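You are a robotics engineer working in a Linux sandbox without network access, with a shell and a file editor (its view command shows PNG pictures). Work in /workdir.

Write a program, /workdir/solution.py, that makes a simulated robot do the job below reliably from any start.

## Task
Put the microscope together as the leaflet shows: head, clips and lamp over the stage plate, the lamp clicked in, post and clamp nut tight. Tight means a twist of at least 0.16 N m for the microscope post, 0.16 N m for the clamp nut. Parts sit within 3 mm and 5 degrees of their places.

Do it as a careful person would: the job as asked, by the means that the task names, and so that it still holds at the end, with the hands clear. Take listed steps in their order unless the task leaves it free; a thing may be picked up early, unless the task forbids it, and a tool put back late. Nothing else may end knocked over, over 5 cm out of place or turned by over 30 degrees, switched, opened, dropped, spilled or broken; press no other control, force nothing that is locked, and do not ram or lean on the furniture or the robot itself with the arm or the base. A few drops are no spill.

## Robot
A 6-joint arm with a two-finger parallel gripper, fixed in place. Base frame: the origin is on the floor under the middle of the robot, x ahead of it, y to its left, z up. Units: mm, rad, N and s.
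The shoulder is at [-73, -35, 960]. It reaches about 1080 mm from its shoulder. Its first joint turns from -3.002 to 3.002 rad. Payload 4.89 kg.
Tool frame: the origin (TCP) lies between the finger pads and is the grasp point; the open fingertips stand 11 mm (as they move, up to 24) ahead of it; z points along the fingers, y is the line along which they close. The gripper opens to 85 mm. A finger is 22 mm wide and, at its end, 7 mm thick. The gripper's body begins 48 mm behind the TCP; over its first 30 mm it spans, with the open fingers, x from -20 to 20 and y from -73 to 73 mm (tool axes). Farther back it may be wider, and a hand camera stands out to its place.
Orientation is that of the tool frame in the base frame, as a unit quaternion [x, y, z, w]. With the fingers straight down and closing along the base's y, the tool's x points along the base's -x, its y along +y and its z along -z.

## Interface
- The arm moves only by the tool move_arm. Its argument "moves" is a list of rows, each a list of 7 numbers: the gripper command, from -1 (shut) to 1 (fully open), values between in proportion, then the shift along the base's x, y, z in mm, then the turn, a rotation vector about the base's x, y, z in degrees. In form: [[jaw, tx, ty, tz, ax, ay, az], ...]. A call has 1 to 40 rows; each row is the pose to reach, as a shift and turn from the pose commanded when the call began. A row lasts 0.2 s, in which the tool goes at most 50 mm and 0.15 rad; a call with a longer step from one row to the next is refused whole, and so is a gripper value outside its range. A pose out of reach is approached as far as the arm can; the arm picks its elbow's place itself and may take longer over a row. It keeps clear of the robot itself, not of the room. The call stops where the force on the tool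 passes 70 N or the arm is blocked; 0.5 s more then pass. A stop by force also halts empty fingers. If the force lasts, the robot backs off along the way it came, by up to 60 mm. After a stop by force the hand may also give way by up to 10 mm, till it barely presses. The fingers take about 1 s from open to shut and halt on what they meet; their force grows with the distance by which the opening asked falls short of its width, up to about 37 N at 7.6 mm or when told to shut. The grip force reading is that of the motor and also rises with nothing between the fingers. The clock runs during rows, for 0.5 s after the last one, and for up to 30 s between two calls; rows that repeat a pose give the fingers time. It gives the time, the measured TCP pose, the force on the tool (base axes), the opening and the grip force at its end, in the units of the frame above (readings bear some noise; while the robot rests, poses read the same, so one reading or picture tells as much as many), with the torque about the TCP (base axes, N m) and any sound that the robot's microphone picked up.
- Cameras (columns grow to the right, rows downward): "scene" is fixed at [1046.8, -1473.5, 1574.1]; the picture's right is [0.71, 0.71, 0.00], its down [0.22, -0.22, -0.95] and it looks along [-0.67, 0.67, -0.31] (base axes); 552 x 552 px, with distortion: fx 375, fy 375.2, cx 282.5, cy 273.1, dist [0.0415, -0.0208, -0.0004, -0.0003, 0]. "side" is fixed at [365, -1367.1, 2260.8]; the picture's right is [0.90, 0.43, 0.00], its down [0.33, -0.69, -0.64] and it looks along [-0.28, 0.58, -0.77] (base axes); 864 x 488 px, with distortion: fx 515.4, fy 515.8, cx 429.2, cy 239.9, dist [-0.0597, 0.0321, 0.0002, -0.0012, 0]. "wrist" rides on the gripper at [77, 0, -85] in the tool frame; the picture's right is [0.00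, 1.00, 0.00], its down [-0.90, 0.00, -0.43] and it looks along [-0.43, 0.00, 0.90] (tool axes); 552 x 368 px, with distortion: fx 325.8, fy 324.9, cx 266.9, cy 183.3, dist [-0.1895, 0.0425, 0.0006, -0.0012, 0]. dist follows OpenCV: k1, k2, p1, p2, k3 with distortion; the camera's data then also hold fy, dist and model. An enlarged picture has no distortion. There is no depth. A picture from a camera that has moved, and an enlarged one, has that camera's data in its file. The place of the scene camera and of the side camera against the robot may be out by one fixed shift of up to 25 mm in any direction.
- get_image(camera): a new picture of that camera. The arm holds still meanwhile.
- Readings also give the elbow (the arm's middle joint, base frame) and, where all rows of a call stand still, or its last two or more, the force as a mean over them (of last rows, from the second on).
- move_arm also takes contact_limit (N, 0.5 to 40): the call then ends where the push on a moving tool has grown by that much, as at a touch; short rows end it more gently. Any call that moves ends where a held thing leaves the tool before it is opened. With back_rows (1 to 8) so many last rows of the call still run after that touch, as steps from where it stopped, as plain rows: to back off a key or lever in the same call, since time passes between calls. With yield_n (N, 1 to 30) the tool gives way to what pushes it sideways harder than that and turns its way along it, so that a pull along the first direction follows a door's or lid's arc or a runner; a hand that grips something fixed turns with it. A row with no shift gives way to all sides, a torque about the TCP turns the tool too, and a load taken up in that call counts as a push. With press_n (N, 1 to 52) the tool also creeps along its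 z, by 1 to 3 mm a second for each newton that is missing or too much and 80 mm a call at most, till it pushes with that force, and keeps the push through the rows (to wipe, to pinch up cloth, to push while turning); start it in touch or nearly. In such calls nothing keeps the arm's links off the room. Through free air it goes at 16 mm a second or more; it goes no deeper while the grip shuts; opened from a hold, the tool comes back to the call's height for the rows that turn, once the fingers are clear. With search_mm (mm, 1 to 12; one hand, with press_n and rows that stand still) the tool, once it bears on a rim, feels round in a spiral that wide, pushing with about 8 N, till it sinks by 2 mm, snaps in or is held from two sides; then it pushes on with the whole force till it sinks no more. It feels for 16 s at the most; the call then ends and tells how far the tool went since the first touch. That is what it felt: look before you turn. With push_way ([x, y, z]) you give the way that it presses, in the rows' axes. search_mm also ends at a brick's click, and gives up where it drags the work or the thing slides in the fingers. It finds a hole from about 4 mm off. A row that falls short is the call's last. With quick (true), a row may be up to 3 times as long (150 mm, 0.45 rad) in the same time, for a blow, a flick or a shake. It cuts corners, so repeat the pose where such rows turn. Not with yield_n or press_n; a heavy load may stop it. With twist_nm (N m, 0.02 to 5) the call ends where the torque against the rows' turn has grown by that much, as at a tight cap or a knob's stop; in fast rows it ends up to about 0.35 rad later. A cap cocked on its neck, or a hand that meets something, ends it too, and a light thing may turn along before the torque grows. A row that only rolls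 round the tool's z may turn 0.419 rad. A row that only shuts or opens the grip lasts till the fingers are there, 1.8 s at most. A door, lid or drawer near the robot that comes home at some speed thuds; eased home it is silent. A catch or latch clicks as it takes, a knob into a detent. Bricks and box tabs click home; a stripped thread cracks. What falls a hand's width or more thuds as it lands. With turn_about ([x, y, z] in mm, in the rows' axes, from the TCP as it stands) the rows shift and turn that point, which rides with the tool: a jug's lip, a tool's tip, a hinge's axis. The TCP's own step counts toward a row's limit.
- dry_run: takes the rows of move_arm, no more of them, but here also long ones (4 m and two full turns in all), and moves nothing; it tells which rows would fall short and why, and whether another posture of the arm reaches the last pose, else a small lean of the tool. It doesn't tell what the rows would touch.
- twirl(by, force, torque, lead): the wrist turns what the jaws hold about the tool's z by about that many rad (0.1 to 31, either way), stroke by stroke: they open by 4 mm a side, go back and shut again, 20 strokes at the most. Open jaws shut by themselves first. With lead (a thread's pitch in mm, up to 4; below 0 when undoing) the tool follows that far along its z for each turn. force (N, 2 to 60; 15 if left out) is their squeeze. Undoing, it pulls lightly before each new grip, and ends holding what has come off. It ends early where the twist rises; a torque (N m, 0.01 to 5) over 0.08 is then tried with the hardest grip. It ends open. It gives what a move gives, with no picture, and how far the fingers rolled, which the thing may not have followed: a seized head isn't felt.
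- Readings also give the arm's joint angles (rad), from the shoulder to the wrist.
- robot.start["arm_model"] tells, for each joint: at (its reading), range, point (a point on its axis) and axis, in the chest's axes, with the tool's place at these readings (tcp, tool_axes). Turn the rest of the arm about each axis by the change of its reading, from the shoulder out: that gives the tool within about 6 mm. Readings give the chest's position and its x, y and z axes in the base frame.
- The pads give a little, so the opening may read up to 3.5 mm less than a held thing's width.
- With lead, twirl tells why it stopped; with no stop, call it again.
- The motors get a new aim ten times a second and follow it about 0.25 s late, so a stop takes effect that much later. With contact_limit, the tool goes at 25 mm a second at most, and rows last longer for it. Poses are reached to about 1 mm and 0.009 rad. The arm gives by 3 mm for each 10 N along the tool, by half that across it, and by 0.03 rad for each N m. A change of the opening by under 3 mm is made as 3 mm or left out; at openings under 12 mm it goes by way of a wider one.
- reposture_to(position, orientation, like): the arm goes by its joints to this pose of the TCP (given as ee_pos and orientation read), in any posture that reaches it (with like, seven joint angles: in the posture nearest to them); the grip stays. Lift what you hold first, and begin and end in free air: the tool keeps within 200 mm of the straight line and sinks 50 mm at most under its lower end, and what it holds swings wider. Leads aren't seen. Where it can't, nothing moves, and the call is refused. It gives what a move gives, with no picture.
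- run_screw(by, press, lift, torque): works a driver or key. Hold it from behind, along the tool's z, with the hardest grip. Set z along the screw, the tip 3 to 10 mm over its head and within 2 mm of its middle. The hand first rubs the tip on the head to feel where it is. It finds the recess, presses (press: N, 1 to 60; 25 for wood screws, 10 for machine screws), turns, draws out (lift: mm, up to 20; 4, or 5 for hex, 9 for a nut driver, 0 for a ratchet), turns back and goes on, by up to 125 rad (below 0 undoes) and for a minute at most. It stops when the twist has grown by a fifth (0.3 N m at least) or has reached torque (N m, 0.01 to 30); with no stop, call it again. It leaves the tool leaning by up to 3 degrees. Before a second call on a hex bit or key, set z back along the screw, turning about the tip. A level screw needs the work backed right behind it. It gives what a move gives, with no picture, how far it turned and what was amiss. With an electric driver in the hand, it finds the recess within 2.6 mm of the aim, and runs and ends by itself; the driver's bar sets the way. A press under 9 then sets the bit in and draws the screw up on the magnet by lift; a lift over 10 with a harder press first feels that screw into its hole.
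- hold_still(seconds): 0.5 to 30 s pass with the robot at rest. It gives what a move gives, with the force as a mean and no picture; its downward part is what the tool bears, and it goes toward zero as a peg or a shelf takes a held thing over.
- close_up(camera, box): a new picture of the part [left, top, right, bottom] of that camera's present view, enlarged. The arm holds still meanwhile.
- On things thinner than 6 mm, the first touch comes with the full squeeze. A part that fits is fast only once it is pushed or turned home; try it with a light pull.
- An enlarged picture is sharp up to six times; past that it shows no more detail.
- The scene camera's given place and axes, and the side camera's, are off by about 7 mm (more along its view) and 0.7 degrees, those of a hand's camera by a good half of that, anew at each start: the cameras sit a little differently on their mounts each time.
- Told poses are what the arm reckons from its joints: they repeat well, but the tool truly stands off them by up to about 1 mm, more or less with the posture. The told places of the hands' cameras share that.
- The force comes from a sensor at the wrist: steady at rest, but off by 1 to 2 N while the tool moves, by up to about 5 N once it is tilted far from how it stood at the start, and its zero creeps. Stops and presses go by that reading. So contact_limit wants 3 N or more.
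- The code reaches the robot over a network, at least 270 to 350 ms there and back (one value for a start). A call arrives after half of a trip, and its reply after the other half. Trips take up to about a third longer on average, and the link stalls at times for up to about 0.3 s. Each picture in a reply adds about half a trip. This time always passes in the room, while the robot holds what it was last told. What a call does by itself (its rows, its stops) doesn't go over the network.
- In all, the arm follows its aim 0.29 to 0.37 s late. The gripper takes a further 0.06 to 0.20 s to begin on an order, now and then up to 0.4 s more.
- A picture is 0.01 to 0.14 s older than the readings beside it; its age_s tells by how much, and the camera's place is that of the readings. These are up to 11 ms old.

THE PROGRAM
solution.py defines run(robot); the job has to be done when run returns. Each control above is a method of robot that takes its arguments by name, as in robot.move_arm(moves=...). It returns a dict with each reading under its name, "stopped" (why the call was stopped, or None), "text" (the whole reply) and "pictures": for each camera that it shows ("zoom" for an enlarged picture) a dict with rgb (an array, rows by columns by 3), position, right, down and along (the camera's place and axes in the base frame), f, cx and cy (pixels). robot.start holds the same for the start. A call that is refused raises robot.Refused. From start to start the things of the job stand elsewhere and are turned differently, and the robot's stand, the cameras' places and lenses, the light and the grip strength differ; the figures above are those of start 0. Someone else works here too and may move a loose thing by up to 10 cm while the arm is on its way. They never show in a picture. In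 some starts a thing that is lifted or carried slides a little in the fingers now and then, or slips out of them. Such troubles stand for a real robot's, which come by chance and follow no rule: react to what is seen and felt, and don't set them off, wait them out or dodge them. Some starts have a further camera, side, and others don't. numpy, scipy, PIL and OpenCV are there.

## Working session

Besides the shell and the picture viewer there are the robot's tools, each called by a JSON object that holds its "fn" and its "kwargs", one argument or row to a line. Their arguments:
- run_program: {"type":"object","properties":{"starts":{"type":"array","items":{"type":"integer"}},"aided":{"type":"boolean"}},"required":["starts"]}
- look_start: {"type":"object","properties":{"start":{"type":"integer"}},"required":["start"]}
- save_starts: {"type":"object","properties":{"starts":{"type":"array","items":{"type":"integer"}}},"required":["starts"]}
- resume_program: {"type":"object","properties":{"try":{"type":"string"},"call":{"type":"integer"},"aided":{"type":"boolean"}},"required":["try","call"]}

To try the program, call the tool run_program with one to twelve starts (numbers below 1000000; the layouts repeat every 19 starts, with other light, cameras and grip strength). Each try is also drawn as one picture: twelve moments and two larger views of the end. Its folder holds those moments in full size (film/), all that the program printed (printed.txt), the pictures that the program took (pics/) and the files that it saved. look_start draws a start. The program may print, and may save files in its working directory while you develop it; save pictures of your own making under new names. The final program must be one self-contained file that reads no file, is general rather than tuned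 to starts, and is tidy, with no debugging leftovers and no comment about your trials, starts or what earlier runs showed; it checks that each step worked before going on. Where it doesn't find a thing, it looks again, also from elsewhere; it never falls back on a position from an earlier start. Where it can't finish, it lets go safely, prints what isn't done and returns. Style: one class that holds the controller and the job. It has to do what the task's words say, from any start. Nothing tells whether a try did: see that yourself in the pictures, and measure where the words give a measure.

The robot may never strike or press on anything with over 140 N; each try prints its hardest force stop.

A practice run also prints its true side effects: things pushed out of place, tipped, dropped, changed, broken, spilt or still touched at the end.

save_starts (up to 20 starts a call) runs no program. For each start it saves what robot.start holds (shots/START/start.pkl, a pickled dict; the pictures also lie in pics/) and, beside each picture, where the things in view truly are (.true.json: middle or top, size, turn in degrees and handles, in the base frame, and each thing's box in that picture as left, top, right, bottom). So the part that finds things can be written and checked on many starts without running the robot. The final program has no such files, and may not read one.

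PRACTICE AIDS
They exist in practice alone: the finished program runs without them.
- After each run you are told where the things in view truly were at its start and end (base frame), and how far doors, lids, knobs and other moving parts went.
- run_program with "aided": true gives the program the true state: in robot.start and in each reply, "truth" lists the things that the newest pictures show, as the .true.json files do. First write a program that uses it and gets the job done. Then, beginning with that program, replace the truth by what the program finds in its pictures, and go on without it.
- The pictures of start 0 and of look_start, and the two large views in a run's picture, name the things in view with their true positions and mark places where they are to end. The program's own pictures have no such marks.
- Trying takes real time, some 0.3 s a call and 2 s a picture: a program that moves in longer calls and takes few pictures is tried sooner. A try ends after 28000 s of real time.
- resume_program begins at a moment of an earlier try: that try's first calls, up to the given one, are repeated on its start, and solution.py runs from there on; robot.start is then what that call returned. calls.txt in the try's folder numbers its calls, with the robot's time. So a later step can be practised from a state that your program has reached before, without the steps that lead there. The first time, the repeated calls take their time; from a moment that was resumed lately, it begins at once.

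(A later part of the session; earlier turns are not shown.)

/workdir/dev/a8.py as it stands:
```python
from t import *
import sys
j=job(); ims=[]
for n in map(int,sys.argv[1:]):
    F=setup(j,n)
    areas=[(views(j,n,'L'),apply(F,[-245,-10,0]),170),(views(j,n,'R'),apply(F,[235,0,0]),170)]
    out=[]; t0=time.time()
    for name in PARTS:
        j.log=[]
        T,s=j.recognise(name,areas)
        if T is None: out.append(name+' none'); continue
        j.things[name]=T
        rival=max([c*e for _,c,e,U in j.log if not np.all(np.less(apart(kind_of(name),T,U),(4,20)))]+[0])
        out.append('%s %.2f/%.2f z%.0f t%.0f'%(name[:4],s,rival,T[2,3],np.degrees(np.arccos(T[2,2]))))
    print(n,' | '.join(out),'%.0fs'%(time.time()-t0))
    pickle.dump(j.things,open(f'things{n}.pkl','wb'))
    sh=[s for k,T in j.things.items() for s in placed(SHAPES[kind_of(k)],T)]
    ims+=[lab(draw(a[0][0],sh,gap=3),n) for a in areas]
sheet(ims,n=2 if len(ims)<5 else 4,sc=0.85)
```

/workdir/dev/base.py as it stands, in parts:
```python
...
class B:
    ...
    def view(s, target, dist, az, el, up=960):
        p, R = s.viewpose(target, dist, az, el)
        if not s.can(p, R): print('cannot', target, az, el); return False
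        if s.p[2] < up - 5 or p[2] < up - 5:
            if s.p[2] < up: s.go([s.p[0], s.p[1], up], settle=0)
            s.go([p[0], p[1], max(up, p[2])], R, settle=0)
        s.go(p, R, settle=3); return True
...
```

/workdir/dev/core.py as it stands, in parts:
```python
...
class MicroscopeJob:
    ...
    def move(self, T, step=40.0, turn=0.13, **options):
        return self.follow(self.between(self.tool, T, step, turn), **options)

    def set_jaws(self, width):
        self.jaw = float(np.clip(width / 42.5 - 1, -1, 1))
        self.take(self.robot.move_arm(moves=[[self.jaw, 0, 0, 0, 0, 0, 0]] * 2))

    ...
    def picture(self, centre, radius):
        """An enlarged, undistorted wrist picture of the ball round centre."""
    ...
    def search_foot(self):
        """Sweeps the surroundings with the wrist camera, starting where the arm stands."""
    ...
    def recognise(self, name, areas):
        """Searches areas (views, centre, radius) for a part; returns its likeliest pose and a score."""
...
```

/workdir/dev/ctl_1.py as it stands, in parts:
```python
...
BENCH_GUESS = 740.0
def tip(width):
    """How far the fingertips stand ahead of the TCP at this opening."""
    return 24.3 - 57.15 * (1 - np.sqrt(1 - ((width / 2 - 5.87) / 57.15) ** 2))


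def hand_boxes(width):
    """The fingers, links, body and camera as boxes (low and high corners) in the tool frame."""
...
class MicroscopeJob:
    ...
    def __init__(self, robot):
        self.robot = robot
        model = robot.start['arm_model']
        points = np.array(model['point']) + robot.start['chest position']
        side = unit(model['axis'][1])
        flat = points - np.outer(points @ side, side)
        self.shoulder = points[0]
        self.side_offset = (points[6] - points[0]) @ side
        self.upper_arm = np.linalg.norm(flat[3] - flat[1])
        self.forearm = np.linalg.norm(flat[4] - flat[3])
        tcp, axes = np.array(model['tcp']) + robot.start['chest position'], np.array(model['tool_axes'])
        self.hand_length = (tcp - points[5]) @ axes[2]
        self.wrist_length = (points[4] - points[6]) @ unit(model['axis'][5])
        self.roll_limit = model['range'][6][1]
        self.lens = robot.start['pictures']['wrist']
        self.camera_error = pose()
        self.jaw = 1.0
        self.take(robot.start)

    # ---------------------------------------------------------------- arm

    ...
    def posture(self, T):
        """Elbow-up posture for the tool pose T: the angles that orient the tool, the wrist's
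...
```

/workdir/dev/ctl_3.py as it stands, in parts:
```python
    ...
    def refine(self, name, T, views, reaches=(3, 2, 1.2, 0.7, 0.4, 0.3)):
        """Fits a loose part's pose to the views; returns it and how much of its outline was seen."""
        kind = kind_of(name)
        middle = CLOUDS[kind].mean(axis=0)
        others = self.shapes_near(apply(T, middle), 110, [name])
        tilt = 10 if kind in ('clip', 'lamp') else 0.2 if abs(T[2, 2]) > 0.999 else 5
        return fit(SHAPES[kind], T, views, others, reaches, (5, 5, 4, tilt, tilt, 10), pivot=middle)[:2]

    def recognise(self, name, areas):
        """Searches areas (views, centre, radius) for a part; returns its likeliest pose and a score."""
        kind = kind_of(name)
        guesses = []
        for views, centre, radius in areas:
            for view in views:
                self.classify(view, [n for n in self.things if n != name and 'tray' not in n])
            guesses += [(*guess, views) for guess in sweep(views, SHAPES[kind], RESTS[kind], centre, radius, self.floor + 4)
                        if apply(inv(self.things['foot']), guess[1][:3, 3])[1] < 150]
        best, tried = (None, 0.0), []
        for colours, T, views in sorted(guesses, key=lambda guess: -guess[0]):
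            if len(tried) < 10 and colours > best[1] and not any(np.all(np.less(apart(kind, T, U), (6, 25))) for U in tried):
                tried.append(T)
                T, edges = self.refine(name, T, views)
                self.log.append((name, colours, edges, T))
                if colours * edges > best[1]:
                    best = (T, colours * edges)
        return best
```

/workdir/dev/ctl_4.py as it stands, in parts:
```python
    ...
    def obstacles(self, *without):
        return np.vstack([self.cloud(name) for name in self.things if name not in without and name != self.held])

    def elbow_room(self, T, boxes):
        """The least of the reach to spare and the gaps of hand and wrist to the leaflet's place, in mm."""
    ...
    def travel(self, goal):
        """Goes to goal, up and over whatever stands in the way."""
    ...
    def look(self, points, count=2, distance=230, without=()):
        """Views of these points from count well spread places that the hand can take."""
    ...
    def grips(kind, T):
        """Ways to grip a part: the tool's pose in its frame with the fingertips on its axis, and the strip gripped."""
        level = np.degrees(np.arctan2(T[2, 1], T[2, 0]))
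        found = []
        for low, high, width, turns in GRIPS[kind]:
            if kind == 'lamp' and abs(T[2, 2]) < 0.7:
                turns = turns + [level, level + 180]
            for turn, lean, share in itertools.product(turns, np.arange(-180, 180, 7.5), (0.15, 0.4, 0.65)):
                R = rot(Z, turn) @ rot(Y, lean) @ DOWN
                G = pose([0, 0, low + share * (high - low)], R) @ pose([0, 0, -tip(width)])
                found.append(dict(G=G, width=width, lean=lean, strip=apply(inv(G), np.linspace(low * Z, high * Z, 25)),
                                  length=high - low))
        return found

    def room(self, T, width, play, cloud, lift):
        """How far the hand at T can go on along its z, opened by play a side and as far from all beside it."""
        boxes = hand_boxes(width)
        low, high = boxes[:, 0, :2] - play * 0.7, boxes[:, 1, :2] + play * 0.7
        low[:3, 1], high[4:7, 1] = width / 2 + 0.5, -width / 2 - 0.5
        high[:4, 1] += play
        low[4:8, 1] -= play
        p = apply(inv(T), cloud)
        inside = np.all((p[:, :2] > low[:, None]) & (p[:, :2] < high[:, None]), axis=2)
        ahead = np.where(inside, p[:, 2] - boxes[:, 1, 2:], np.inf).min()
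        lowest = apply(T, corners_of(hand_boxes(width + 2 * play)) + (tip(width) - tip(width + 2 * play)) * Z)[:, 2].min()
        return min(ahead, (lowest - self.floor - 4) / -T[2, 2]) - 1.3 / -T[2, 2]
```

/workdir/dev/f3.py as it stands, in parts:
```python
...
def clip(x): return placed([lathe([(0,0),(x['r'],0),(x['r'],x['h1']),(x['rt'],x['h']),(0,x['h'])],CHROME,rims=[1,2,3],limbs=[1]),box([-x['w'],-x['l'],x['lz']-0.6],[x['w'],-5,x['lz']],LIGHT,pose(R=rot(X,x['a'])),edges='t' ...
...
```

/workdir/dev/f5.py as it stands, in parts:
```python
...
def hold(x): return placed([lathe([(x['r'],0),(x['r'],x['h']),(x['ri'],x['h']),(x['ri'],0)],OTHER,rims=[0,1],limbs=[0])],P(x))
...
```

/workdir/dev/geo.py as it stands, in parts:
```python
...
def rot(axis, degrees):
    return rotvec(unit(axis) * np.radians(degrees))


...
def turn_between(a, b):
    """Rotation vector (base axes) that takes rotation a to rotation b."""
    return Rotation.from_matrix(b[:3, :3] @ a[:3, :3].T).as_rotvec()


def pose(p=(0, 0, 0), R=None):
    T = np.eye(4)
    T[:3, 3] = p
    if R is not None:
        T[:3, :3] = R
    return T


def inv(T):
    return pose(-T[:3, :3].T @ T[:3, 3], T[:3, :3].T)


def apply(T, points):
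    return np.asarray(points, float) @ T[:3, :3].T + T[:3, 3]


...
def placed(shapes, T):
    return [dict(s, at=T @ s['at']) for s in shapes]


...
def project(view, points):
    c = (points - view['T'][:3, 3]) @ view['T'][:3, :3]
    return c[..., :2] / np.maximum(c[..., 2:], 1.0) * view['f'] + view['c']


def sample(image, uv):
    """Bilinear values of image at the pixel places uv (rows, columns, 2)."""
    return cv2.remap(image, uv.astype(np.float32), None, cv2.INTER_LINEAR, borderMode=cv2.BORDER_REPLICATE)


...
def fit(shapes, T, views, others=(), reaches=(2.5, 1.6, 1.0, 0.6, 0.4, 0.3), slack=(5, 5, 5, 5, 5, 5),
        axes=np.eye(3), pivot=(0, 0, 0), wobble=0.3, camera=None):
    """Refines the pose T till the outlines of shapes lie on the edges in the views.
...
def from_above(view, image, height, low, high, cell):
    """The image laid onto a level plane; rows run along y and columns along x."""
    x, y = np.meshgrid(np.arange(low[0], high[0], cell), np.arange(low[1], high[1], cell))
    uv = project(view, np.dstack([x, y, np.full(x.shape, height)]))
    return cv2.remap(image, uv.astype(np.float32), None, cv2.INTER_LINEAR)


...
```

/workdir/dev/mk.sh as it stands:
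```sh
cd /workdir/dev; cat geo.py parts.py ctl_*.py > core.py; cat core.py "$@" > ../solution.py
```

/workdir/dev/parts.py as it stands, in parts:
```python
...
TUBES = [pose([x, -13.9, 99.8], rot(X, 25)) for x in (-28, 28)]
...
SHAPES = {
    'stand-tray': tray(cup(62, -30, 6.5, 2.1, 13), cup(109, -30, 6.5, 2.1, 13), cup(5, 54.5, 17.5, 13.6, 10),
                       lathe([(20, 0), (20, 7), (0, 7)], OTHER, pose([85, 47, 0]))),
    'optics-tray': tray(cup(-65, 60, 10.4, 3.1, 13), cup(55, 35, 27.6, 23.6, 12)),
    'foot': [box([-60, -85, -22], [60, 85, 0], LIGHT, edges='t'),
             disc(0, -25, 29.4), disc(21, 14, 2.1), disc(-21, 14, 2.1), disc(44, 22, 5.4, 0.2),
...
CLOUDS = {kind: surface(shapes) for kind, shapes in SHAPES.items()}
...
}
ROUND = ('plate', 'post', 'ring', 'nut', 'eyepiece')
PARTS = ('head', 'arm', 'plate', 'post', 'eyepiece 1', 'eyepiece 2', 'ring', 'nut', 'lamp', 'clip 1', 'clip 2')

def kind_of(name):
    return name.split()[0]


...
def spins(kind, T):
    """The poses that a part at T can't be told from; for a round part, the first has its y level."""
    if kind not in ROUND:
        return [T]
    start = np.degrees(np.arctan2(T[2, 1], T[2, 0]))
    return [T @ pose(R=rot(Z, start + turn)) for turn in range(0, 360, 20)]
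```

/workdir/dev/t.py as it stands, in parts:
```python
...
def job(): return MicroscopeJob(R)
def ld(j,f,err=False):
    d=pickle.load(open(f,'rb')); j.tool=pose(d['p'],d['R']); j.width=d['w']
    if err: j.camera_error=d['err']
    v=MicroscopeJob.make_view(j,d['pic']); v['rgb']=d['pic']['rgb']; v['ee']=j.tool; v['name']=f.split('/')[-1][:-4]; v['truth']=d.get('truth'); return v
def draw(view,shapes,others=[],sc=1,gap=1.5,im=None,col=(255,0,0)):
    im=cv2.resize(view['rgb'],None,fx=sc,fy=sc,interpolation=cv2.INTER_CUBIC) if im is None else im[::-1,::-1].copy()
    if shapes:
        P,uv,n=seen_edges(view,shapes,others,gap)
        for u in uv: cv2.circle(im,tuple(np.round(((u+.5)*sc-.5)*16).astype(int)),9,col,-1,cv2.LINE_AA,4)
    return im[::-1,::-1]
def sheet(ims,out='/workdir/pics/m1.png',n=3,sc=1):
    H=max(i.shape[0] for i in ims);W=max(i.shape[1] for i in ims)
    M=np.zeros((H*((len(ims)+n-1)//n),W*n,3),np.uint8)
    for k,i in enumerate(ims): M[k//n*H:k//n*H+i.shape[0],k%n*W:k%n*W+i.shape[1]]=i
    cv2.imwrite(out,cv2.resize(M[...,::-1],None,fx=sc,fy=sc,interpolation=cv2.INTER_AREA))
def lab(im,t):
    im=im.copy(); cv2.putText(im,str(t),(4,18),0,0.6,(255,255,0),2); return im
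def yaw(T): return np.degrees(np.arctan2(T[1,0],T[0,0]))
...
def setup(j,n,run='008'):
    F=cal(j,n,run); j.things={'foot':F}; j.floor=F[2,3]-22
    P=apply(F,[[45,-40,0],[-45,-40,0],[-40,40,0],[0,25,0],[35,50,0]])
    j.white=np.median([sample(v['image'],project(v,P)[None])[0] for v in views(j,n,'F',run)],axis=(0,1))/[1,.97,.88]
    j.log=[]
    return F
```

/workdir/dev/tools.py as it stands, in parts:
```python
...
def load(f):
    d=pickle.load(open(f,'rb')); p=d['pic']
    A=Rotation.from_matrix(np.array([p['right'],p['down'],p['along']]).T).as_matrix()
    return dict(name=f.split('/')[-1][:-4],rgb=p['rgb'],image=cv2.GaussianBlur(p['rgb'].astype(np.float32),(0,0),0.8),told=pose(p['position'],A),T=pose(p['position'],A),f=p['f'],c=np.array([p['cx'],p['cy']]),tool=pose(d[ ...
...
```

```bash
cd /workdir/dev; cat >> ctl_4.py <<'E'

    def options(self, name, T, grips, final=False):
        """For each grip, the best way to have the part at T in it: cost, depth, play and the part's pose."""
        kind = kind_of(name)
        cloud = self.obstacles(name)
        cloud = cloud[np.linalg.norm(cloud[:, :2] - T[:2, 3], axis=1) < 100 + 2 * (cloud[:, 2] - self.floor) + 60]
        cloud = cloud[(np.linalg.norm(cloud - T[:3, 3], axis=1) < 70) | (np.arange(len(cloud)) % 3 == 0)]
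        found = [(np.inf, 0, 0, T)] * len(grips)
        for P in spins(kind, T):
            near = np.vstack([cloud, cloud[::3] - 15 * Z, apply(P, CLOUDS[kind][::2])])
            for i, grip in enumerate(grips):
                tool = P @ grip['G']
                if tool[2, 2] > -0.4 or abs(tool[2, 1]) > 0.45:
                    continue
                cost = (np.arccos(min(1, -tool[2, 2])) / 0.8) ** 2 + (tool[2, 1] / 0.3) ** 2
                if final:
                    cost += np.inf if kind in SCREWED and grip['lean'] else (grip['lean'] / 25) ** 2
                if cost + grip_cost(grip, 30) >= found[i][0] + grip_cost(grip, found[i][1]):
                    continue
                spare = min(self.elbow_room(pose(up * Z) @ tool, hand_boxes(60)) for up in (0, 40))
                if spare < 12:
                    continue
                cost += 6 / spare + 0.1 * self.posture(tool)[0][3] ** 2
                for play, risk in ((6, 0), (3.5, 1), (2, 3)):
                    depth = min(self.room(tool, grip['width'], play, near), grip['depth'])
                    if cost + risk + grip_cost(grip, depth) < found[i][0] + grip_cost(grip, found[i][1]):
                        found[i] = (cost + risk, depth, play, P)
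                    if depth == grip['depth']:
                        break
        return found

    def plan(self, name, goal):
        """The next move of a part toward goal: cost, grip, and (pose, play) where it is taken and put."""
        kind = kind_of(name)
        grips = self.grips(kind, self.things[name])

        def link(a, b):
            costs = [p[0] + q[0] + grip_cost(g, min(p[1], q[1])) if p[0] + q[0] < np.inf else np.inf
                     for g, p, q in zip(grips, a, b)]
            i = int(np.argmin(costs))
            grip = dict(grips[i], G=grips[i]['G'] @ pose([0, 0, min(a[i][1], b[i][1])]), depth=min(a[i][1], b[i][1]))
            return costs[i], grip, (a[i][3], a[i][2]), (b[i][3], b[i][2])

        start, end = self.options(name, self.things[name], grips), self.options(name, goal, grips, True)
        return link(start, end)
E
python3 - <<'E'
s=open('/workdir/dev/ctl_4.py').read()
s=s.replace("""                found.append(dict(G=G, width=width, lean=lean, strip=apply(inv(G), np.linspace(low * Z, high * Z, 25)),
                                  length=high - low))
""","""                strip = apply(inv(G), np.outer(np.arange(low, high, 0.5), Z))
                strip = strip[np.abs(strip[:, 0]) < 10, 2] - tip(width)
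                depth = min(strip.max() + 8 * abs(np.sin(np.radians(lean))), strip.min() + 32)
                if abs(lean) > 5 or share < 0.2:
                    found.append(dict(G=G, width=width, lean=lean, strip=strip, depth=depth))
""")
s=s.replace("def room(self, T, width, play, cloud, lift)","def room(self, T, width, play, cloud)")
open('/workdir/dev/ctl_4.py','w').write(s)
s=open('/workdir/dev/parts.py').read()
s=s.replace("PARTS = (","SCREWED = ('post', 'nut')\nPARTS = (")
s+='''

def grip_cost(grip, depth):
    """How poor a grip is when the fingertips go this far past the part's axis: by the length that the pads hold."""
    held = 0.5 * np.count_nonzero(grip['strip'] < depth - 0.7)
    return 14 / held + 6 / grip['width'] if held >= 2 else np.inf


class Trouble(Exception):
    """A step that did not go as it should."""
'''
s=s.replace("ROUND = (",'''# The leaflet's steps: the part, what it goes onto, its place there, and how far it goes in.
STEPS = {
    'plate': ('foot', pose([0, -25, -3]), 4),
    'clip 1': ('foot', pose([-21, 14, 0]), 10),
    'clip 2': ('foot', pose([21, 14, 0]), 10),
    'lamp': ('foot', pose([44, 22, 0], rot(Z, -43.1)), 10),
    'post': ('foot', pose([0, 58, 4]), 12),
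    'ring': ('foot', pose([0, 58, 74]), 64),
    'arm': ('foot', pose([0, 58, 86]), 52),
    'nut': ('foot', pose([0, 58, 126]), 12),
    'head': ('arm', pose([0, -83, -14]), 40),
    'eyepiece 1': ('head', TUBES[0] @ pose([0, 0, -20]), 20),
    'eyepiece 2': ('head', TUBES[1] @ pose([0, 0, -20]), 20),
}
ROUND = (''',1)
open('/workdir/dev/parts.py','w').write(s)
s=open('/workdir/dev/ctl_1.py').read()
s=s.replace("        self.jaw = 1.0\n","        self.jaw = 1.0\n        self.things, self.held, self.grasp = {}, None, pose()\n        self.floor, self.white = BENCH_GUESS, np.ones(3)\n")
open('/workdir/dev/ctl_1.py','w').write(s)
E
cat >> ctl_2.py <<'E'

    def calibrate(self):
        """Finds how the wrist camera sits on its mount, the foot's exact pose, and the light's colour."""
        views = self.look(self.cloud('foot'), 7, 260, ['foot'])
        foot, support, self.camera_error, _ = fit(
            SHAPES['foot'], self.things['foot'], views, reaches=(12, 8, 5, 3, 2, 1.2, 0.8, 0.5, 0.3, 0.3),
            slack=(20, 20, 20, 0.01, 0.01, 5), camera=self.camera_error)
        self.things['foot'], self.floor = foot, foot[2, 3] - 22
        spots = apply(foot, [[[45, -40, 0], [-45, -40, 0], [-40, 40, 0], [0, 25, 0], [35, 50, 0]]])
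        self.white = np.median([sample(v['image'], project(v, spots)) for v in views], axis=(0, 1, 2)) / [1, 0.97, 0.88]
        return support > 0.8

    def blue_patches(self, view):
        """The level poses of the tray-sized blue patches in a view."""
        image = view['image'] / self.white
        low, cell = view['T'][:2, 3] - 900, 2.0
        blue = (image[..., 2] > 1.15 * image[..., 1]).astype(np.uint8)
        plan = cv2.morphologyEx(from_above(view, blue, self.floor + 9, low, low + 1800, cell), cv2.MORPH_OPEN, np.ones((2, 2)))
        found = []
        for contour in cv2.findContours(plan, cv2.RETR_EXTERNAL, cv2.CHAIN_APPROX_SIMPLE)[0]:
            centre, size, angle = cv2.minAreaRect(contour)
            if 120 < min(size) * cell < 260 and max(size) * cell < 340:
                found.append(pose([*(low + np.array(centre) * cell), self.floor + 4], rot(Z, angle + 90 * (size[0] < size[1]))))
        return found

    def survey(self):
        """Looks over the trays beside the foot and finds the parts that are still to be fitted."""
        foot = self.things['foot']
        overview = self.look(apply(foot, [[-400, 0, 0], [400, 0, 0]]), 1, 560)[0]
        areas = []
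        for patch in self.blue_patches(overview):
            views = self.look(apply(patch, [[-120, -85, 0], [120, 85, 40]]), 3, 420)
            areas.append((views, patch[:3, 3], 170))
            guesses = [T for view in views for T in self.blue_patches(view) if np.linalg.norm(T[:3, 3] - patch[:3, 3]) < 100]
            fits = [(*fit(SHAPES[kind], T @ pose(R=rot(Z, flip)), views, reaches=(5, 3, 1.5, 1), slack=(9, 9, 0.3, 0.01, 0.01, 3))[:2], kind)
                    for T in guesses[:2] or [patch] for kind in TRAYS for flip in (0, 180)]
            T, _, kind = max(fits, key=lambda f: fit(SHAPES[f[2]][:-4], f[0], views, reaches=(1,), slack=[0.1] * 6)[1])
            self.things[kind] = T
        for name in PARTS:
            T, score = self.recognise(name, areas)
            if score > 0.3:
                self.things[name] = T
E
sed -i "s/^SCREWED = /TRAYS = ('stand-tray', 'optics-tray')\nSCREWED = /" parts.py
sh mk.sh
cat > a10.py <<'E'
from t import *
import sys
j=job()
for n in map(int,sys.argv[1:]):
    F=setup(j,n); j.things=pickle.load(open(f'things{n}.pkl','rb'))
    for tag,c in (('L',-245),('R',235)):
        vs=views(j,n,tag); patch=F@pose([c,0,0])
        guesses = [T for view in vs for T in j.blue_patches(view) if np.linalg.norm(T[:3, 3] - patch[:3, 3]) < 100]
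        fits = [(*fit(SHAPES[kind], T @ pose(R=rot(Z, flip)), vs, reaches=(5, 3, 1.5, 1), slack=(9, 9, 0.3, 0.01, 0.01, 3))[:2], kind) for T in guesses[:2] for kind in TRAYS for flip in (0, 180)]
        sc=[fit(SHAPES[f[2]][:-4], f[0], vs, reaches=(1,), slack=[0.1] * 6)[1] for f in fits]
        T,s,k=fits[np.argmax(sc)]; j.things[k]=T
        print(n,tag,len(guesses),k,T[:3,3],'%.1f'%yaw(T),'%.2f'%s,np.array(sc))
    pickle.dump(j.things,open(f'things{n}.pkl','wb'))
    for name,(on,at,d) in STEPS.items():
        t0=time.time(); goal=j.things[on]@at
        c,g,a,b=j.plan(name,goal)
        print('  ',name,'cost %.1f lean %.0f w %.0f depth %.1f held %.1f play %s %s roll %.0f %.0f'%(c,g['lean'],g['width'],g['depth'],0.5*np.sum(g['strip']<g['depth']-.7),a[1],b[1],*[np.degrees(j.posture(P[0]@g['G'])[0][3]) for P in (a,b)]),'%.1fs'%(time.time()-t0))
        j.things[name]=goal
E
python3 a8.py 0 9 >/dev/null; python3 a10.py 0 9
```

```text
0 L 3 stand-tray [ 98.27 856.3  744.25] -47.1 0.41 [0.14 0.28 0.09 0.09 0.14 0.3  0.1  0.07]
0 R 3 optics-tray [449.94 531.73 743.27] -45.4 0.42 [0.09 0.03 0.09 0.34 0.1  0.03 0.11 0.36]
   plate cost inf lean -180 w 58 depth 0.0 held 0.5 play 0 0 roll -180 -107 18.2s
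   clip 1 cost 2.8 lean 8 w 12 depth 3.8 held 7.0 play 6 6 roll 29 17 4.9s
   clip 2 cost 2.8 lean 8 w 12 depth 3.8 held 7.0 play 6 6 roll 31 14 4.7s
   lamp cost inf lean -180 w 18 depth 0.0 held 3.5 play 0 0 roll -96 -56 20.4s
   post cost 1.1 lean 0 w 20 depth 4.5 held 31.5 play 6 6 roll -4 -1 5.8s
   ring cost 1.7 lean 0 w 36 depth 1.6 held 10.0 play 6 6 roll -9 -1 9.4s
   arm cost 1.6 lean -15 w 36 depth 6.1 held 28.0 play 6 6 roll 39 16 1.0s
   nut cost 1.5 lean 0 w 30 depth 1.8 held 12.5 play 6 6 roll 31 -1 4.7s
   head cost 1.8 lean 0 w 44 depth -10.8 held 11.0 play 6 6 roll -60 -73 4.4s
   eyepiece 1 cost 1.3 lean 8 w 29 depth 13.9 held 20.0 play 6 6 roll -9 21 10.5s
   eyepiece 2 cost 1.2 lean 8 w 29 depth 13.9 held 20.0 play 6 6 roll -6 16 11.7s
9 L 3 stand-tray [138.54 890.02 744.33] -45.0 0.52 [0.17 0.25 0.15 0.12 0.14 0.31 0.13 0.11]
9 R 3 optics-tray [497.77 574.43 742.11] -51.7 0.49 [0.19 0.11 0.07 0.29 0.16 0.12 0.05 0.28]
   plate cost inf lean -180 w 58 depth 0.0 held 0.5 play 0 0 roll -118 -106 18.9s
   clip 1 cost 2.9 lean 8 w 12 depth -2.1 held 7.0 play 6 6 roll 27 16 4.1s
   clip 2 cost 2.8 lean 8 w 12 depth -2.1 held 7.0 play 6 6 roll 24 13 5.3s
   lamp cost inf lean -180 w 18 depth 0.0 held 3.5 play 0 0 roll 86 -55 19.0s
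   post cost inf lean -180 w 20 depth 0.0 held 4.5 play 0 0 roll 148 -104 4.4s
   ring cost 1.8 lean 0 w 36 depth 1.6 held 10.0 play 6 6 roll 10 9 8.1s
   arm cost 2.5 lean -22 w 36 depth 6.9 held 28.0 play 6 6 roll 35 15 1.0s
   nut cost 1.5 lean 0 w 30 depth 1.8 held 12.5 play 6 6 roll 31 9 5.0s
   head cost 1.9 lean 0 w 44 depth -10.8 held 11.0 play 6 6 roll -89 -74 4.5s
   eyepiece 1 cost 1.3 lean 8 w 29 depth 13.9 held 20.0 play 6 6 roll 9 20 12.5s
   eyepiece 2 cost 1.3 lean 8 w 29 depth 13.9 held 20.0 play 6 6 roll 1 15 10.8s
```

```bash
cd /workdir/dev; python3 - <<'E'
s=open('ctl_4.py').read()
s=s[:s.index("    def options(")]
s+='''    def station(self, name, T, grips, final=False):
        """A place where a part may be taken or put: its poses there, what is near, and how each grip would lean."""
        kind = kind_of(name)
        cloud = self.obstacles(name)
        away = np.linalg.norm(cloud[:, :2] - T[:2, 3], axis=1)
        cloud = cloud[(away < 160 + 2 * (cloud[:, 2] - self.floor)) & ((away < 65) | (np.arange(len(cloud)) % 3 == 0))]
        poses = np.array(spins(kind, T))
        up = np.einsum('sj,gjk->gsk', poses[:, 2, :3], np.array([grip['G'][:3, :3] for grip in grips]))
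        lean = (np.arccos(np.clip(-up[..., 2], -1, 1)) / 0.8) ** 2 + (up[..., 1] / 0.3) ** 2
        lean[(up[..., 2] > -0.4) | (np.abs(up[..., 1]) > 0.45)] = np.inf
        if final:
            lean += np.array([[np.inf if kind in SCREWED and grip['lean'] else (grip['lean'] / 20) ** 2] for grip in grips])
        return dict(kind=kind, poses=poses, cloud=np.vstack([cloud, cloud[::3] - 15 * Z]), lean=lean, known={})

    def option(self, station, grips, i):
        """The best way to have the part in grip i at a station: cost, depth, play and the part's pose."""
        if i not in station['known']:
            grip, ways = grips[i], []
            for P, lean in zip(station['poses'], station['lean'][i]):
                if lean < np.inf:
                    tool = P @ grip['G']
                    spare = min(self.elbow_room(pose(up * Z) @ tool, hand_boxes(60)) for up in (0, 30))
                    if spare > 12:
                        ways.append((lean + 6 / spare + 0.1 * self.posture(tool)[0][3] ** 2, P))
            best = (np.inf, (np.inf, 0, 0, None))
            for (cost, P), (play, risk) in itertools.product(sorted(ways, key=lambda way: way[0]), ((6, 0), (3.5, 1), (2, 3))):
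                if cost + risk + grip_cost(grip, grip['depth']) < best[0] - 0.1:
                    near = np.vstack([station['cloud'], apply(P, CLOUDS[station['kind']][::2])])
                    depth = min(self.room(P @ grip['G'], grip['width'], play, near), grip['depth'])
                    if cost + risk + grip_cost(grip, depth) < best[0]:
                        best = (cost + risk + grip_cost(grip, depth), (cost + risk, depth, play, P))
            station['known'][i] = best[1]
        return station['known'][i]

    def link(self, a, b, grips, limit):
        """The best move of a part from station a to b in one grip, if there is one that costs less than limit."""
        bounds = a['lean'].min(axis=1) + b['lean'].min(axis=1) + [grip_cost(grip, grip['depth']) for grip in grips]
        best = dict(cost=limit)
        for i in np.argsort(bounds):
            if bounds[i] >= best['cost'] - 0.3:
                break
            take = self.option(a, grips, i)
            if take[0] + b['lean'][i].min() + grip_cost(grips[i], take[1]) < best['cost']:
                put = self.option(b, grips, i)
                depth = min(take[1], put[1])
                cost = take[0] + put[0] + grip_cost(grips[i], depth)
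                if cost < best['cost']:
                    best = dict(grips[i], cost=cost, depth=depth, G=grips[i]['G'] @ pose(depth * Z),
                                take=take[3], take_play=take[2], put=put[3], put_play=put[2])
        return best

    def plan(self, name, goal):
        """The next move of a part toward goal."""
        grips = self.grips(kind_of(name), self.things[name])
        start, end = self.station(name, self.things[name], grips), self.station(name, goal, grips, True)
        return self.link(start, end, grips, 20)
'''
open('ctl_4.py','w').write(s)
s=open('a10.py').read()
s=s[:s.index("    for tag,c in")]+'''    for name,(on,at,d) in STEPS.items():
        t0=time.time(); goal=j.things[on]@at
        g=j.plan(name,pose([0,0,1.5*(name=='plate')])@goal)
        if 'G' in g: print('  ',name,'cost %.1f lean %.0f w %.0f depth %.1f held %.1f play %s %s roll %.0f %.0f'%(g['cost'],g['lean'],g['width'],g['depth'],0.5*np.sum(g['strip']<g['depth']-.7),g['take_play'],g['put_play'],*[np.degrees(j.posture(P@g['G'])[0][3]) for P in (g['take'],g['put'])]),'%.1fs'%(time.time()-t0))
        else: print('  ',name,'none','%.1fs'%(time.time()-t0))
        j.things[name]=goal
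'''
open('a11.py','w').write(s)
E
sh mk.sh; python3 a11.py 0 9
```

```text
   plate cost 4.9 lean 0 w 58 depth -1.3 held 3.0 play 6 6 roll 5 1 7.5s
   clip 1 cost 2.8 lean 8 w 12 depth 3.8 held 7.0 play 6 6 roll 29 17 0.5s
   clip 2 cost 2.9 lean 8 w 12 depth 3.8 held 7.0 play 6 6 roll 31 14 0.5s
   lamp none 2.8s
   post cost 1.1 lean 0 w 20 depth 4.5 held 31.5 play 6 6 roll -4 -1 0.3s
   ring cost 1.7 lean 0 w 36 depth 1.6 held 10.0 play 6 6 roll -9 -1 0.0s
   arm cost 1.8 lean -15 w 36 depth 6.1 held 28.0 play 6 6 roll 39 16 0.1s
   nut cost 1.5 lean 0 w 30 depth 1.8 held 12.5 play 6 6 roll 31 -1 0.1s
   head cost 1.8 lean 0 w 44 depth -10.8 held 11.0 play 6 6 roll -60 -73 0.5s
   eyepiece 1 cost 1.3 lean 8 w 29 depth 4.0 held 20.0 play 6 6 roll -9 21 0.1s
   eyepiece 2 cost 1.3 lean 8 w 29 depth 13.9 held 20.0 play 6 6 roll -6 16 0.0s
   plate cost 5.0 lean 0 w 58 depth -1.3 held 3.0 play 6 6 roll -38 -9 7.2s
   clip 1 cost 2.9 lean 8 w 12 depth -2.1 held 7.0 play 6 6 roll 27 16 0.5s
   clip 2 cost 2.9 lean 8 w 12 depth -2.1 held 7.0 play 6 6 roll 24 13 0.5s
   lamp none 1.5s
   post none 0.0s
   ring cost 1.8 lean 0 w 36 depth 1.6 held 10.0 play 6 6 roll 10 9 0.0s
   arm cost 2.9 lean -22 w 36 depth 6.9 held 28.0 play 6 6 roll 35 15 0.1s
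   nut cost 1.5 lean 0 w 30 depth 1.8 held 12.5 play 6 6 roll 31 9 0.1s
   head cost 1.9 lean 0 w 44 depth -10.8 held 11.0 play 6 6 roll -89 -74 0.9s
   eyepiece 1 cost 1.3 lean 8 w 29 depth 4.0 held 20.0 play 6 6 roll 9 20 0.1s
   eyepiece 2 cost 1.3 lean 8 w 29 depth 4.0 held 20.0 play 6 6 roll 1 15 0.1s
```

```bash
cd /workdir/dev; python3 - <<'E'
s=open('ctl_3.py').read()
s=s.replace("                self.log.append((name, colours, edges, T))\n","")
open('ctl_3.py','w').write(s)
E
cat > dbg.py <<'E'


import pickle, os, glob, time
np.set_printoptions(suppress=True, precision=2, linewidth=220)
_STD = ('time_s','ee_pos','orientation','contact_force','wrist_torque','gripper_width','grasp_force','joint angles','elbow','chest position','chest axes',"joints allow a turn about the tool's z of", 'truth')
_KEEP = ('things','held','grasp','floor','white','camera_error','jaw','lens','shoulder','side_offset','upper_arm','forearm','hand_length','wrist_length','roll_limit','done')
class Count:
    def __init__(s, r): s.r = r; s.n = 0; s.start = r.start; s.Refused = r.Refused
    def __getattr__(s, k):
        f = getattr(s.r, k)
        def g(**kw):
            s.n += 1
            return f(**kw)
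        return g
class Dbg(MicroscopeJob):
    tag = ''
    def __init__(s, robot, state=None):
        robot = Count(robot)
        if state is None: super().__init__(robot)
        else:
            d = pickle.load(open(state, 'rb')); s.robot = robot; robot.n = d.pop('n'); reply = d.pop('reply')
            s.__dict__.update(d); s.take(reply)
    def save(s, t):
        d = {k: getattr(s, k) for k in _KEEP if hasattr(s, k)}; d['n'] = s.robot.n; d['reply'] = {k: v for k, v in s.reply.items() if k != 'pictures'}
        pickle.dump(d, open(f's{s.robot.n:03d}.pkl', 'wb')); print(f'== [{s.robot.n}] t={s.reply["time_s"]:.0f} {t}')
    def make_view(s, shot):
        v = super().make_view(shot)
        pickle.dump(dict(pic=shot, p=s.tool[:3,3], R=s.tool[:3,:3], q=None, w=s.width, err=s.camera_error, things=dict(s.things), held=s.held, grasp=s.grasp, white=s.white), open(f'v{s.robot.n:03d}{s.tag}.pkl','wb'))
        return v
    def say(s, t=''):
        l = s.reply
        print(f'[{s.robot.n}]', t, 'F', s.force, 'T', np.array(l['wrist_torque']), 'w', s.width, 'g', l['grasp_force'], *[x for x in l['text'].split('\n') if x.split(':')[0] not in _STD])
def rel(A, B):
    D = inv(A) @ B
    return f'{D[:3,3]} {np.degrees(turn_between(pose(), D)).round(1)}'
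E
cat > e3.py <<'E'
def locate(j, name):
    views = j.look(j.cloud(name), 2, 220, [name])
    T, s = j.refine(name, j.things[name], views)
    print('locate', name, '%.2f' % s, 'moved', rel(j.things[name], T), 'at', T[:3,3]); j.things[name] = T
def inhand(j, t):
    name = j.held; kind = kind_of(name); T = j.tool @ j.grasp; mid = CLOUDS[kind].mean(axis=0)
    v = j.picture(apply(T, mid), np.linalg.norm(CLOUDS[kind] - mid, axis=1).max() + 6)
    T2, s = fit(SHAPES[kind], T, [v], (), (2.5, 1.6, 1, .6, .4, .3), (2, .5, 2, 1.5, 5, 1.5), j.tool[:3,:3], apply(inv(j.grasp), [0,0,15]), wobble=0.01)[:2]
    print('inhand', t, '%.2f' % s, 'tool frame', (T2[:3,3]-T[:3,3]) @ j.tool[:3,:3], np.degrees(turn_between(T, T2)) @ j.tool[:3,:3])
def go(j, T, **kw):
    j.move(T, **kw)
def pick(j, name, g):
    T = g['take'] @ g['G']
    j.set_jaws(g['width'] + 2 * g['take_play'])
    j.travel(T @ pose([0, 0, -35])); j.move(T, step=10, contact_limit=6); j.say('down ' + rel(T, j.tool))
    j.move(T); print('again', rel(T, j.tool))
    j.set_jaws(0); j.say('shut ' + rel(T, j.tool))
    j.held, j.grasp = name, inv(j.tool) @ g['take']
    inhand(j, 'shut')
    j.move(pose([0, 0, 20]) @ j.tool, step=8); j.say('lifted')
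    inhand(j, 'lifted')
def hover(j, name, g, depth):
    end = g['put'] @ inv(j.grasp); axis = g['put'][:3, 2]
    j.travel(pose(axis * (depth + 15)) @ end); j.move(pose(axis * (depth + 4)) @ end, step=8); j.say('hover ' + rel(g['put'], j.tool @ j.grasp))
    inhand(j, 'hover')
    return end, axis
def release(j, name, g):
    j.set_jaws(g['width'] + 2 * g['put_play']); j.say('open')
    j.things[name] = g['put']; j.held = None
    j.move(j.tool @ pose([0, 0, -40]), step=15)
def step(j, name):
    j.save(name); j.tag = '_' + name.replace(' ', '')
    on, at, depth = STEPS[name]
    locate(j, name)
    goal = j.things[on] @ at
    g = j.plan(name, pose([0,0,1.5*(name=='plate')]) @ goal)
    print('plan cost %.1f lean %.0f w %.0f depth %.1f' % (g['cost'], g['lean'], g['width'], g['depth']))
    pick(j, name, g)
    end, axis = hover(j, name, g, depth)
    j.save('hover')
    j.move(pose(-3 * axis) @ end, step=5, contact_limit=5); j.say('touch ' + rel(g['put'], j.tool @ j.grasp))
    return g
def check(j, name):
    on, at, depth = STEPS[name]
    locate(j, name); print('placed', rel(j.things[on] @ at, j.things[name]))
def still(j, n=5, **kw):
    j.take(j.robot.move_arm(moves=[[j.jaw, 0, 0, 0, 0, 0, 0]] * n, **kw))
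E
cat > r1.py <<'E'
def run(robot):
    j = Dbg(robot)
    j.tag = '_wide'; j.things['foot'] = j.search_foot()
    j.tag = '_F'; print(j.calibrate(), j.things['foot'][:3,3], rel(pose(), j.camera_error))
    j.tag = '_S'; j.survey(); print({k: T[:3,3].round(1).tolist() for k, T in j.things.items()})
    for name in ('plate', 'clip 1', 'clip 2'):
        g = step(j, name); release(j, name, g); check(j, name)
    g = step(j, 'lamp'); j.save('lamp touch')
E
sh mk.sh dbg.py e3.py r1.py
```

```text
(no output)
```

{"fn": "run_program", "kwargs": {
  "starts": [2]
}}

```text
start 2: the program ran to its end; ended at 269 s after 112 calls; force stops 0; side effects: ms lamp is still touched; picture: runs/009_start2/film.png
truly, at the start (base frame, mm): round stage plate middle [265.0, 682.0, 754.0], turned -45.0 degrees; stage clip middle [182.0, 632.0, 758.0], turned -45.0 degrees; stage clip middle [215.0, 600.0, 758.0], turned -45.0 degrees; stop ring middle [166.0, 696.0, 750.0], turned -45.0 degrees; focus arm middle [120.0, 771.0, 764.0], turned -45.0 degrees; microscope head middle [570.0, 419.0, 797.0], turned -170.0 degrees; eyepiece middle [418.0, 393.0, 766.0], turned -44.0 degrees; eyepiece middle [539.0, 313.0, 766.0], turned 71.0 degrees; spot lamp middle [501.0, 462.0, 783.0], turned -44.0 degrees; microscope post middle [216.0, 746.0, 811.0], turned -45.0 degrees; clamp nut middle [126.0, 656.0, 753.0], turned -45.0 degrees; blue parts tray middle [517.0, 374.0, 748.0], turned -44.0 degrees; microscope foot middle [357.0, 555.0, 759.0], turned -45.0 degrees
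truly, at the end (base frame, mm): round stage plate middle [340.0, 537.0, 762.0], turned -77.0 degrees; stage clip middle [368.0, 536.0, 763.0], turned -44.0 degrees; stage clip middle [339.0, 567.0, 763.0], turned -45.0 degrees; stop ring middle [166.0, 697.0, 750.0], turned -45.0 degrees; focus arm middle [120.0, 771.0, 764.0], turned -45.0 degrees; microscope head middle [570.0, 419.0, 797.0], turned -170.0 degrees; eyepiece middle [418.0, 393.0, 766.0], turned -44.0 degrees; eyepiece middle [539.0, 313.0, 766.0], turned 71.0 degrees; spot lamp middle [394.0, 539.0, 796.0], turned -46.0 degrees; microscope post middle [216.0, 746.0, 811.0], turned -45.0 degrees; clamp nut middle [126.0, 656.0, 753.0], turned -45.0 degrees; microscope foot middle [357.0, 555.0, 759.0], turned -45.0 degrees; blue parts tray middle [517.0, 374.0, 748.0], turned -44.0 degrees; microscope leaflet middle [584.0, 747.0, 873.0], turned -48.0 degrees; blue parts tray middle [173.0, 711.0, 748.0], turned -45.0 degrees; screen press bed middle [488.0, 686.0, 459.0], turned -45.0 degrees
196.   645.7  756.93]
plan cost 2.7 lean 8 w 12 depth 4.1
[81] down [-0.61  0.1   0.31] [-0.1 -0.1 -0.1] F [0.4 0.5 0.2] T [-0.06  0.04  0.05] w 24.4 g 0.2 mean force: [0.25, 0.33, 0.49]
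again [0.47 0.33 0.27] [-0.1 -0.1 -0.1]
[83] shut [0.41 0.25 0.16] [-0.1  0.4 -0.1] F [0.  0.1 0.7] T [-0.01 -0.01  0.05] w 11.9 g 42.3 mean force: [-0.07, 0.11, 0.7]
inhand shut 0.80 tool frame [-0.12  0.06 -0.67] [-1.11 -0.14 -0.41]
[85] lifted F [ 0.  -0.3  0.4] T [ 0.05 -0.02  0.01] w 11.9 g 42.8 mean force: [0.06, -0.15, 0.3]
inhand lifted 0.83 tool frame [-0.44  0.2  -0.85] [ 0.19 -2.42 -0.67]
[88] hover [-0.74  0.57 14.53] [-0.   0.3  0.2] F [0.  0.1 0.6] T [ 0.   -0.02  0.03] w 11.9 g 42.9 mean force: [0.06, 0.21, 0.41]
inhand hover 0.80 tool frame [-0.15  0.06 -0.29] [ 0.16 -0.36 -0.36]
== [89] t=220 hover
[90] touch [ 0.21 -0.34  0.21] [ 0.4 -0.3  0.2] F [0.  0.4 1.3] T [ 0.02 -0.05  0.04] w 11.9 g 42.9 mean force: [-0.38, 0.01, 6.66] stopped in row 6: the force on the tool changed by as much as was asked; the commanded pose now lies on the row's line, as far along as the tool got
[91] open F [-0.1  0.3  0.5] T [-0.02 -0.04  0.04] w 24.4 g 0.1 mean force: [0.01, 0.28, 0.68]
locate clip 2 0.85 moved [-0.06 -0.2   0.59] [-0.3 -0.4  0.7] at [381.73 550.22 762.36]
placed [-0.06 -0.2   0.59] [-0.3 -0.4  0.7]
== [96] t=234 lamp
locate lamp 0.82 moved [0.89 0.9  1.1 ] [ 1.5 -1.9  2.4] at [511.78 462.53 757.02]
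plan cost 3.9 lean -22 w 18 depth 1.1
[103] down [-0.7  -0.07  0.03] [-0.3 -0.2  0.2] F [-0.3  0.6 -0.5] T [-0.03 -0.02 -0.01] w 30.4 g 0.0 mean force: [-0.02, 0.53, -0.15]
again [ 0.26 -0.01  0.27] [-0.1  0.3  0. ]
[105] shut [ 0.22 -0.01  0.18] [-0.1  0.3  0. ] F [ 0.2  0.6 -0.3] T [-0.03  0.07 -0.01] w 18.2 g 42.8 mean force: [0.1, 0.46, -0.3]
inhand shut 0.62 tool frame [-0.69  0.32  0.74] [-0.68  0.32  0.48]
[107] lifted F [ 0.   0.5 -1. ] T [-0.03  0.01 -0.03] w 18.2 g 42.9 mean force: [0.07, 0.29, -0.89]
inhand lifted 0.65 tool frame [-1.05 -0.03  1.14] [-0.22  0.28  0.16]
[110] hover [-0.4   0.04 14.38] [ 0.3 -0.1 -0.2] F [ 0.   0.4 -0.7] T [0. 0. 0.] w 18.2 g 43.1 mean force: [0.06, 0.67, -0.43]
inhand hover 0.70 tool frame [-0.98 -0.17  0.88] [-0.11  0.18  0.38]
== [111] t=267 hover
[112] touch [0.5  0.34 8.26] [ 0.2 -0.1 -0.3] F [ 0.2  0.4 -0.9] T [ 0.01  0.03 -0.01] w 18.2 g 42.9 stopped in row 4: the force on the tool changed by as much as was asked; the commanded pose now lies on the row's line, as far along as the tool got
== [112] t=269 lamp touch
```

```bash
cd /workdir; head -34 runs/009_start2/printed.txt | cut -c1-330; cat > dev/vw.py <<'E'
from t import *
import sys
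j=job(); ims=[]
d=sys.argv[1]; ov=sys.argv[2]=='1'
for a in sys.argv[3:]:
  for f in sorted(glob.glob(f'/workdir/runs/{d}/v{a}*.pkl')):
    D=pickle.load(open(f,'rb')); v=ld(j,f,True); th=dict(D['things'])
    if D['held']: th[D['held']]=j.tool@D['grasp']
    sh=[s for k,T in th.items() for s in placed(SHAPES[kind_of(k)],T)]
    ims.append(lab(draw(v,sh if ov else None,v['hand'],gap=2),v['name']))
sheet(ims,n=3 if len(ims)!=4 else 2,sc=1 if len(ims)<10 else 0.8)
E
cd dev; python3 vw.py 009_start2 0 084 086 089 093 095 106 111 04 05 | tail -3; ls ../runs/009_start2 | tr '\n' ' '
```

```text
True [357.14 555.13 761.78] [ 2.39  1.38 -9.03] [ 0.2  0.4 -0.1]
{'foot': [357.1, 555.1, 761.8], 'stand-tray': [174.6, 712.2, 743.7], 'optics-tray': [517.2, 377.7, 744.3], 'head': [569.9, 418.8, 743.1], 'arm': [153.2, 804.1, 742.9], 'plate': [265.7, 682.2, 750.3], 'post': [215.9, 746.3, 743.5], 'eyepiece 1': [417.4, 393.3, 742.3], 'ring': [166.6, 696.3, 743.3], 'nut': [126.4, 656.2, 743.9], '
== [30] t=68 plate
locate plate 0.76 moved [-0.23 -0.28  0.87] [-0.2 -0.1  0.1] at [265.59 682.51 751.18]
plan cost 4.9 lean 0 w 58 depth -1.3
[37] down [-0.31 -0.06 -0.11] [-0.   0.1  0. ] F [-0.4  0.7  1.3] T [-0.1  -0.06  0.04] w 70.3 g 0.0 mean force: [-0.03, 0.58, 0.72]
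again [-0.34 -0.16 -0.21] [-0.   0.1  0. ]
[39] shut [-0.44 -0.14 -0.41] [0.1 0.1 0.1] F [-0.2  0.3  3.2] T [-0.07 -0.04  0.04] w 57.1 g 42.4 mean force: [-0.18, 0.49, 1.85]
inhand shut 0.86 tool frame [-0.41 -0.43  0.42] [-0.11 -0.18 -0.03]
[41] lifted F [-0.2  0.7 -0.4] T [-0.11 -0.02  0.  ] w 57.1 g 42.4 mean force: [-0.05, 0.5, -0.2]
inhand lifted 0.87 tool frame [-0.42 -0.43  0.45] [-0.13 -0.16 -0.03]
[44] hover [-0.43 -0.14  7.43] [-0.1 -0.2  0.2] F [0.3 0.1 0.3] T [-0.01  0.05  0.03] w 57.1 g 42.3 mean force: [0.24, 0.32, 0.29]
inhand hover 0.74 tool frame [-0.33 -0.42  0.28] [-0.02  0.09 -0.03]
== [45] t=135 hover
[46] touch [ 0.35 -0.14 -1.17] [ 0.1 -0.2 -0.3] F [0.  0.5 3.5] T [-0.06  0.07  0.06] w 57.1 g 42.2 mean force: [-0.09, 0.39, 2.98]
[47] open F [-0.2  0.4  0.4] T [-0.06 -0.04  0.04] w 70.0 g 0.0 mean force: [-0.06, 0.5, 1.33]
locate plate 0.70 moved [ 0.14 -0.41 -1.82] [ 0.  -0.  -0.1] at [339.94 537.16 758.53]
placed [ 0.41  0.14 -0.32] [ 0.   0.  89.6]
== [52] t=149 clip 1
locate clip 1 0.88 moved [-0.95 -0.33  1.22] [1.2 2.7 0.5] at [228.26 613.16 757.31]
plan cost 2.7 lean 8 w 12 depth 4.1
[59] down [-0.63 -0.38  0.28] [-0.2 -0.3  0. ] F [0.  0.1 0.5] T [-0.01 -0.02  0.04] w 24.4 g 0.1 mean force: [0.13, 0.16, 0.47]
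again [0.52 0.05 0.15] [0.2 0.3 0.2]
[61] shut [0.52 0.05 0.15] [0.2 0.3 0.2] F [-0.1  0.3  0.8] T [-0.04 -0.03  0.03] w 11.9 g 43.0 mean force: [0.01, 0.09, 0.34]
inhand shut 0.87 tool frame [-0.52 -0.4  -0.09] [ 0.81 -0.66  0.44]
[63] lifted F [-0.3  0.1  0. ] T [-0.02 -0.06  0.01] w 11.9 g 42.7 mean force: [-0.16, 0.26, 0.01]
inhand lifted 0.87 tool frame [-0.62 -0.13 -0.68] [ 0.73 -2.21  0.02]
[66] hover [-0.22 -0.01 14.14] [0.  0.1 0.1] F [-0.1  0.4  0.6] T [-0.07 -0.04  0.04] w 11.9 g 42.9 mean force: [-0.07, 0.18, 0.51]
inhand hover 0.83 tool frame [-0.42 -0.32  0.14] [0.54 0.21 0.36]
== [67] t=178 hover
[68] touch [-0.08  0.45  0.44] [0.  0.1 0.1] F [-0.1  0.1  1. ] T [-0.02 -0.07  0.05] w 11.9 g 42.7 mean force: [-1.01, -0.03, 5.68] stopped in row 6: the force on the tool changed by as much as was asked; the commanded pose now lies on the row's line, as far along as the tool got
[69] open F [-0.6  0.1  0.9] T [-0.02 -0.12  0.05] w 24.4 g 0.1 mean force: [0.0, 0.02, 0.69]
locate clip 1 0.82 moved [0.03 0.38 0.88] [-0.4 -0.8  0. ] at [352.34 580.1  762.61]
placed [0.03 0.38 0.88] [-0.4 -0.8  0. ]
calls.txt film film.png pics printed.txt s030.pkl s045.pkl s052.pkl s067.pkl s074.pkl s089.pkl s096.pkl s111.pkl s112.pkl solution.py v002_wide.pkl v004_F.pkl v006_F.pkl v008_F.pkl v010_F.pkl v012_F.pkl v014_F.pkl v016_F.pkl v018_S.pkl v020_S.pkl v022_S.pkl v024_S.pkl v026_S.pkl v028_S.pkl v030_S.pkl v032_plate.pkl v034_plate.pkl v040_plate.pkl v042_plate.pkl v045_plate.pkl v050_plate.pkl v052_plate.pkl v054_clip1.pkl v056_clip1.pkl v062_clip1.pkl v064_clip1.pkl v067_clip1.pkl v072_clip1.pkl v074_clip1.pkl v076_clip2.pkl v078_clip2.pkl v084_clip2.pkl v086_clip2.pkl v089_clip2.pkl v094_clip2.pkl v096_clip2.pkl v098_lamp.pkl v100_lamp.pkl v106_lamp.pkl v108_lamp.pkl v111_lamp.pkl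 
```

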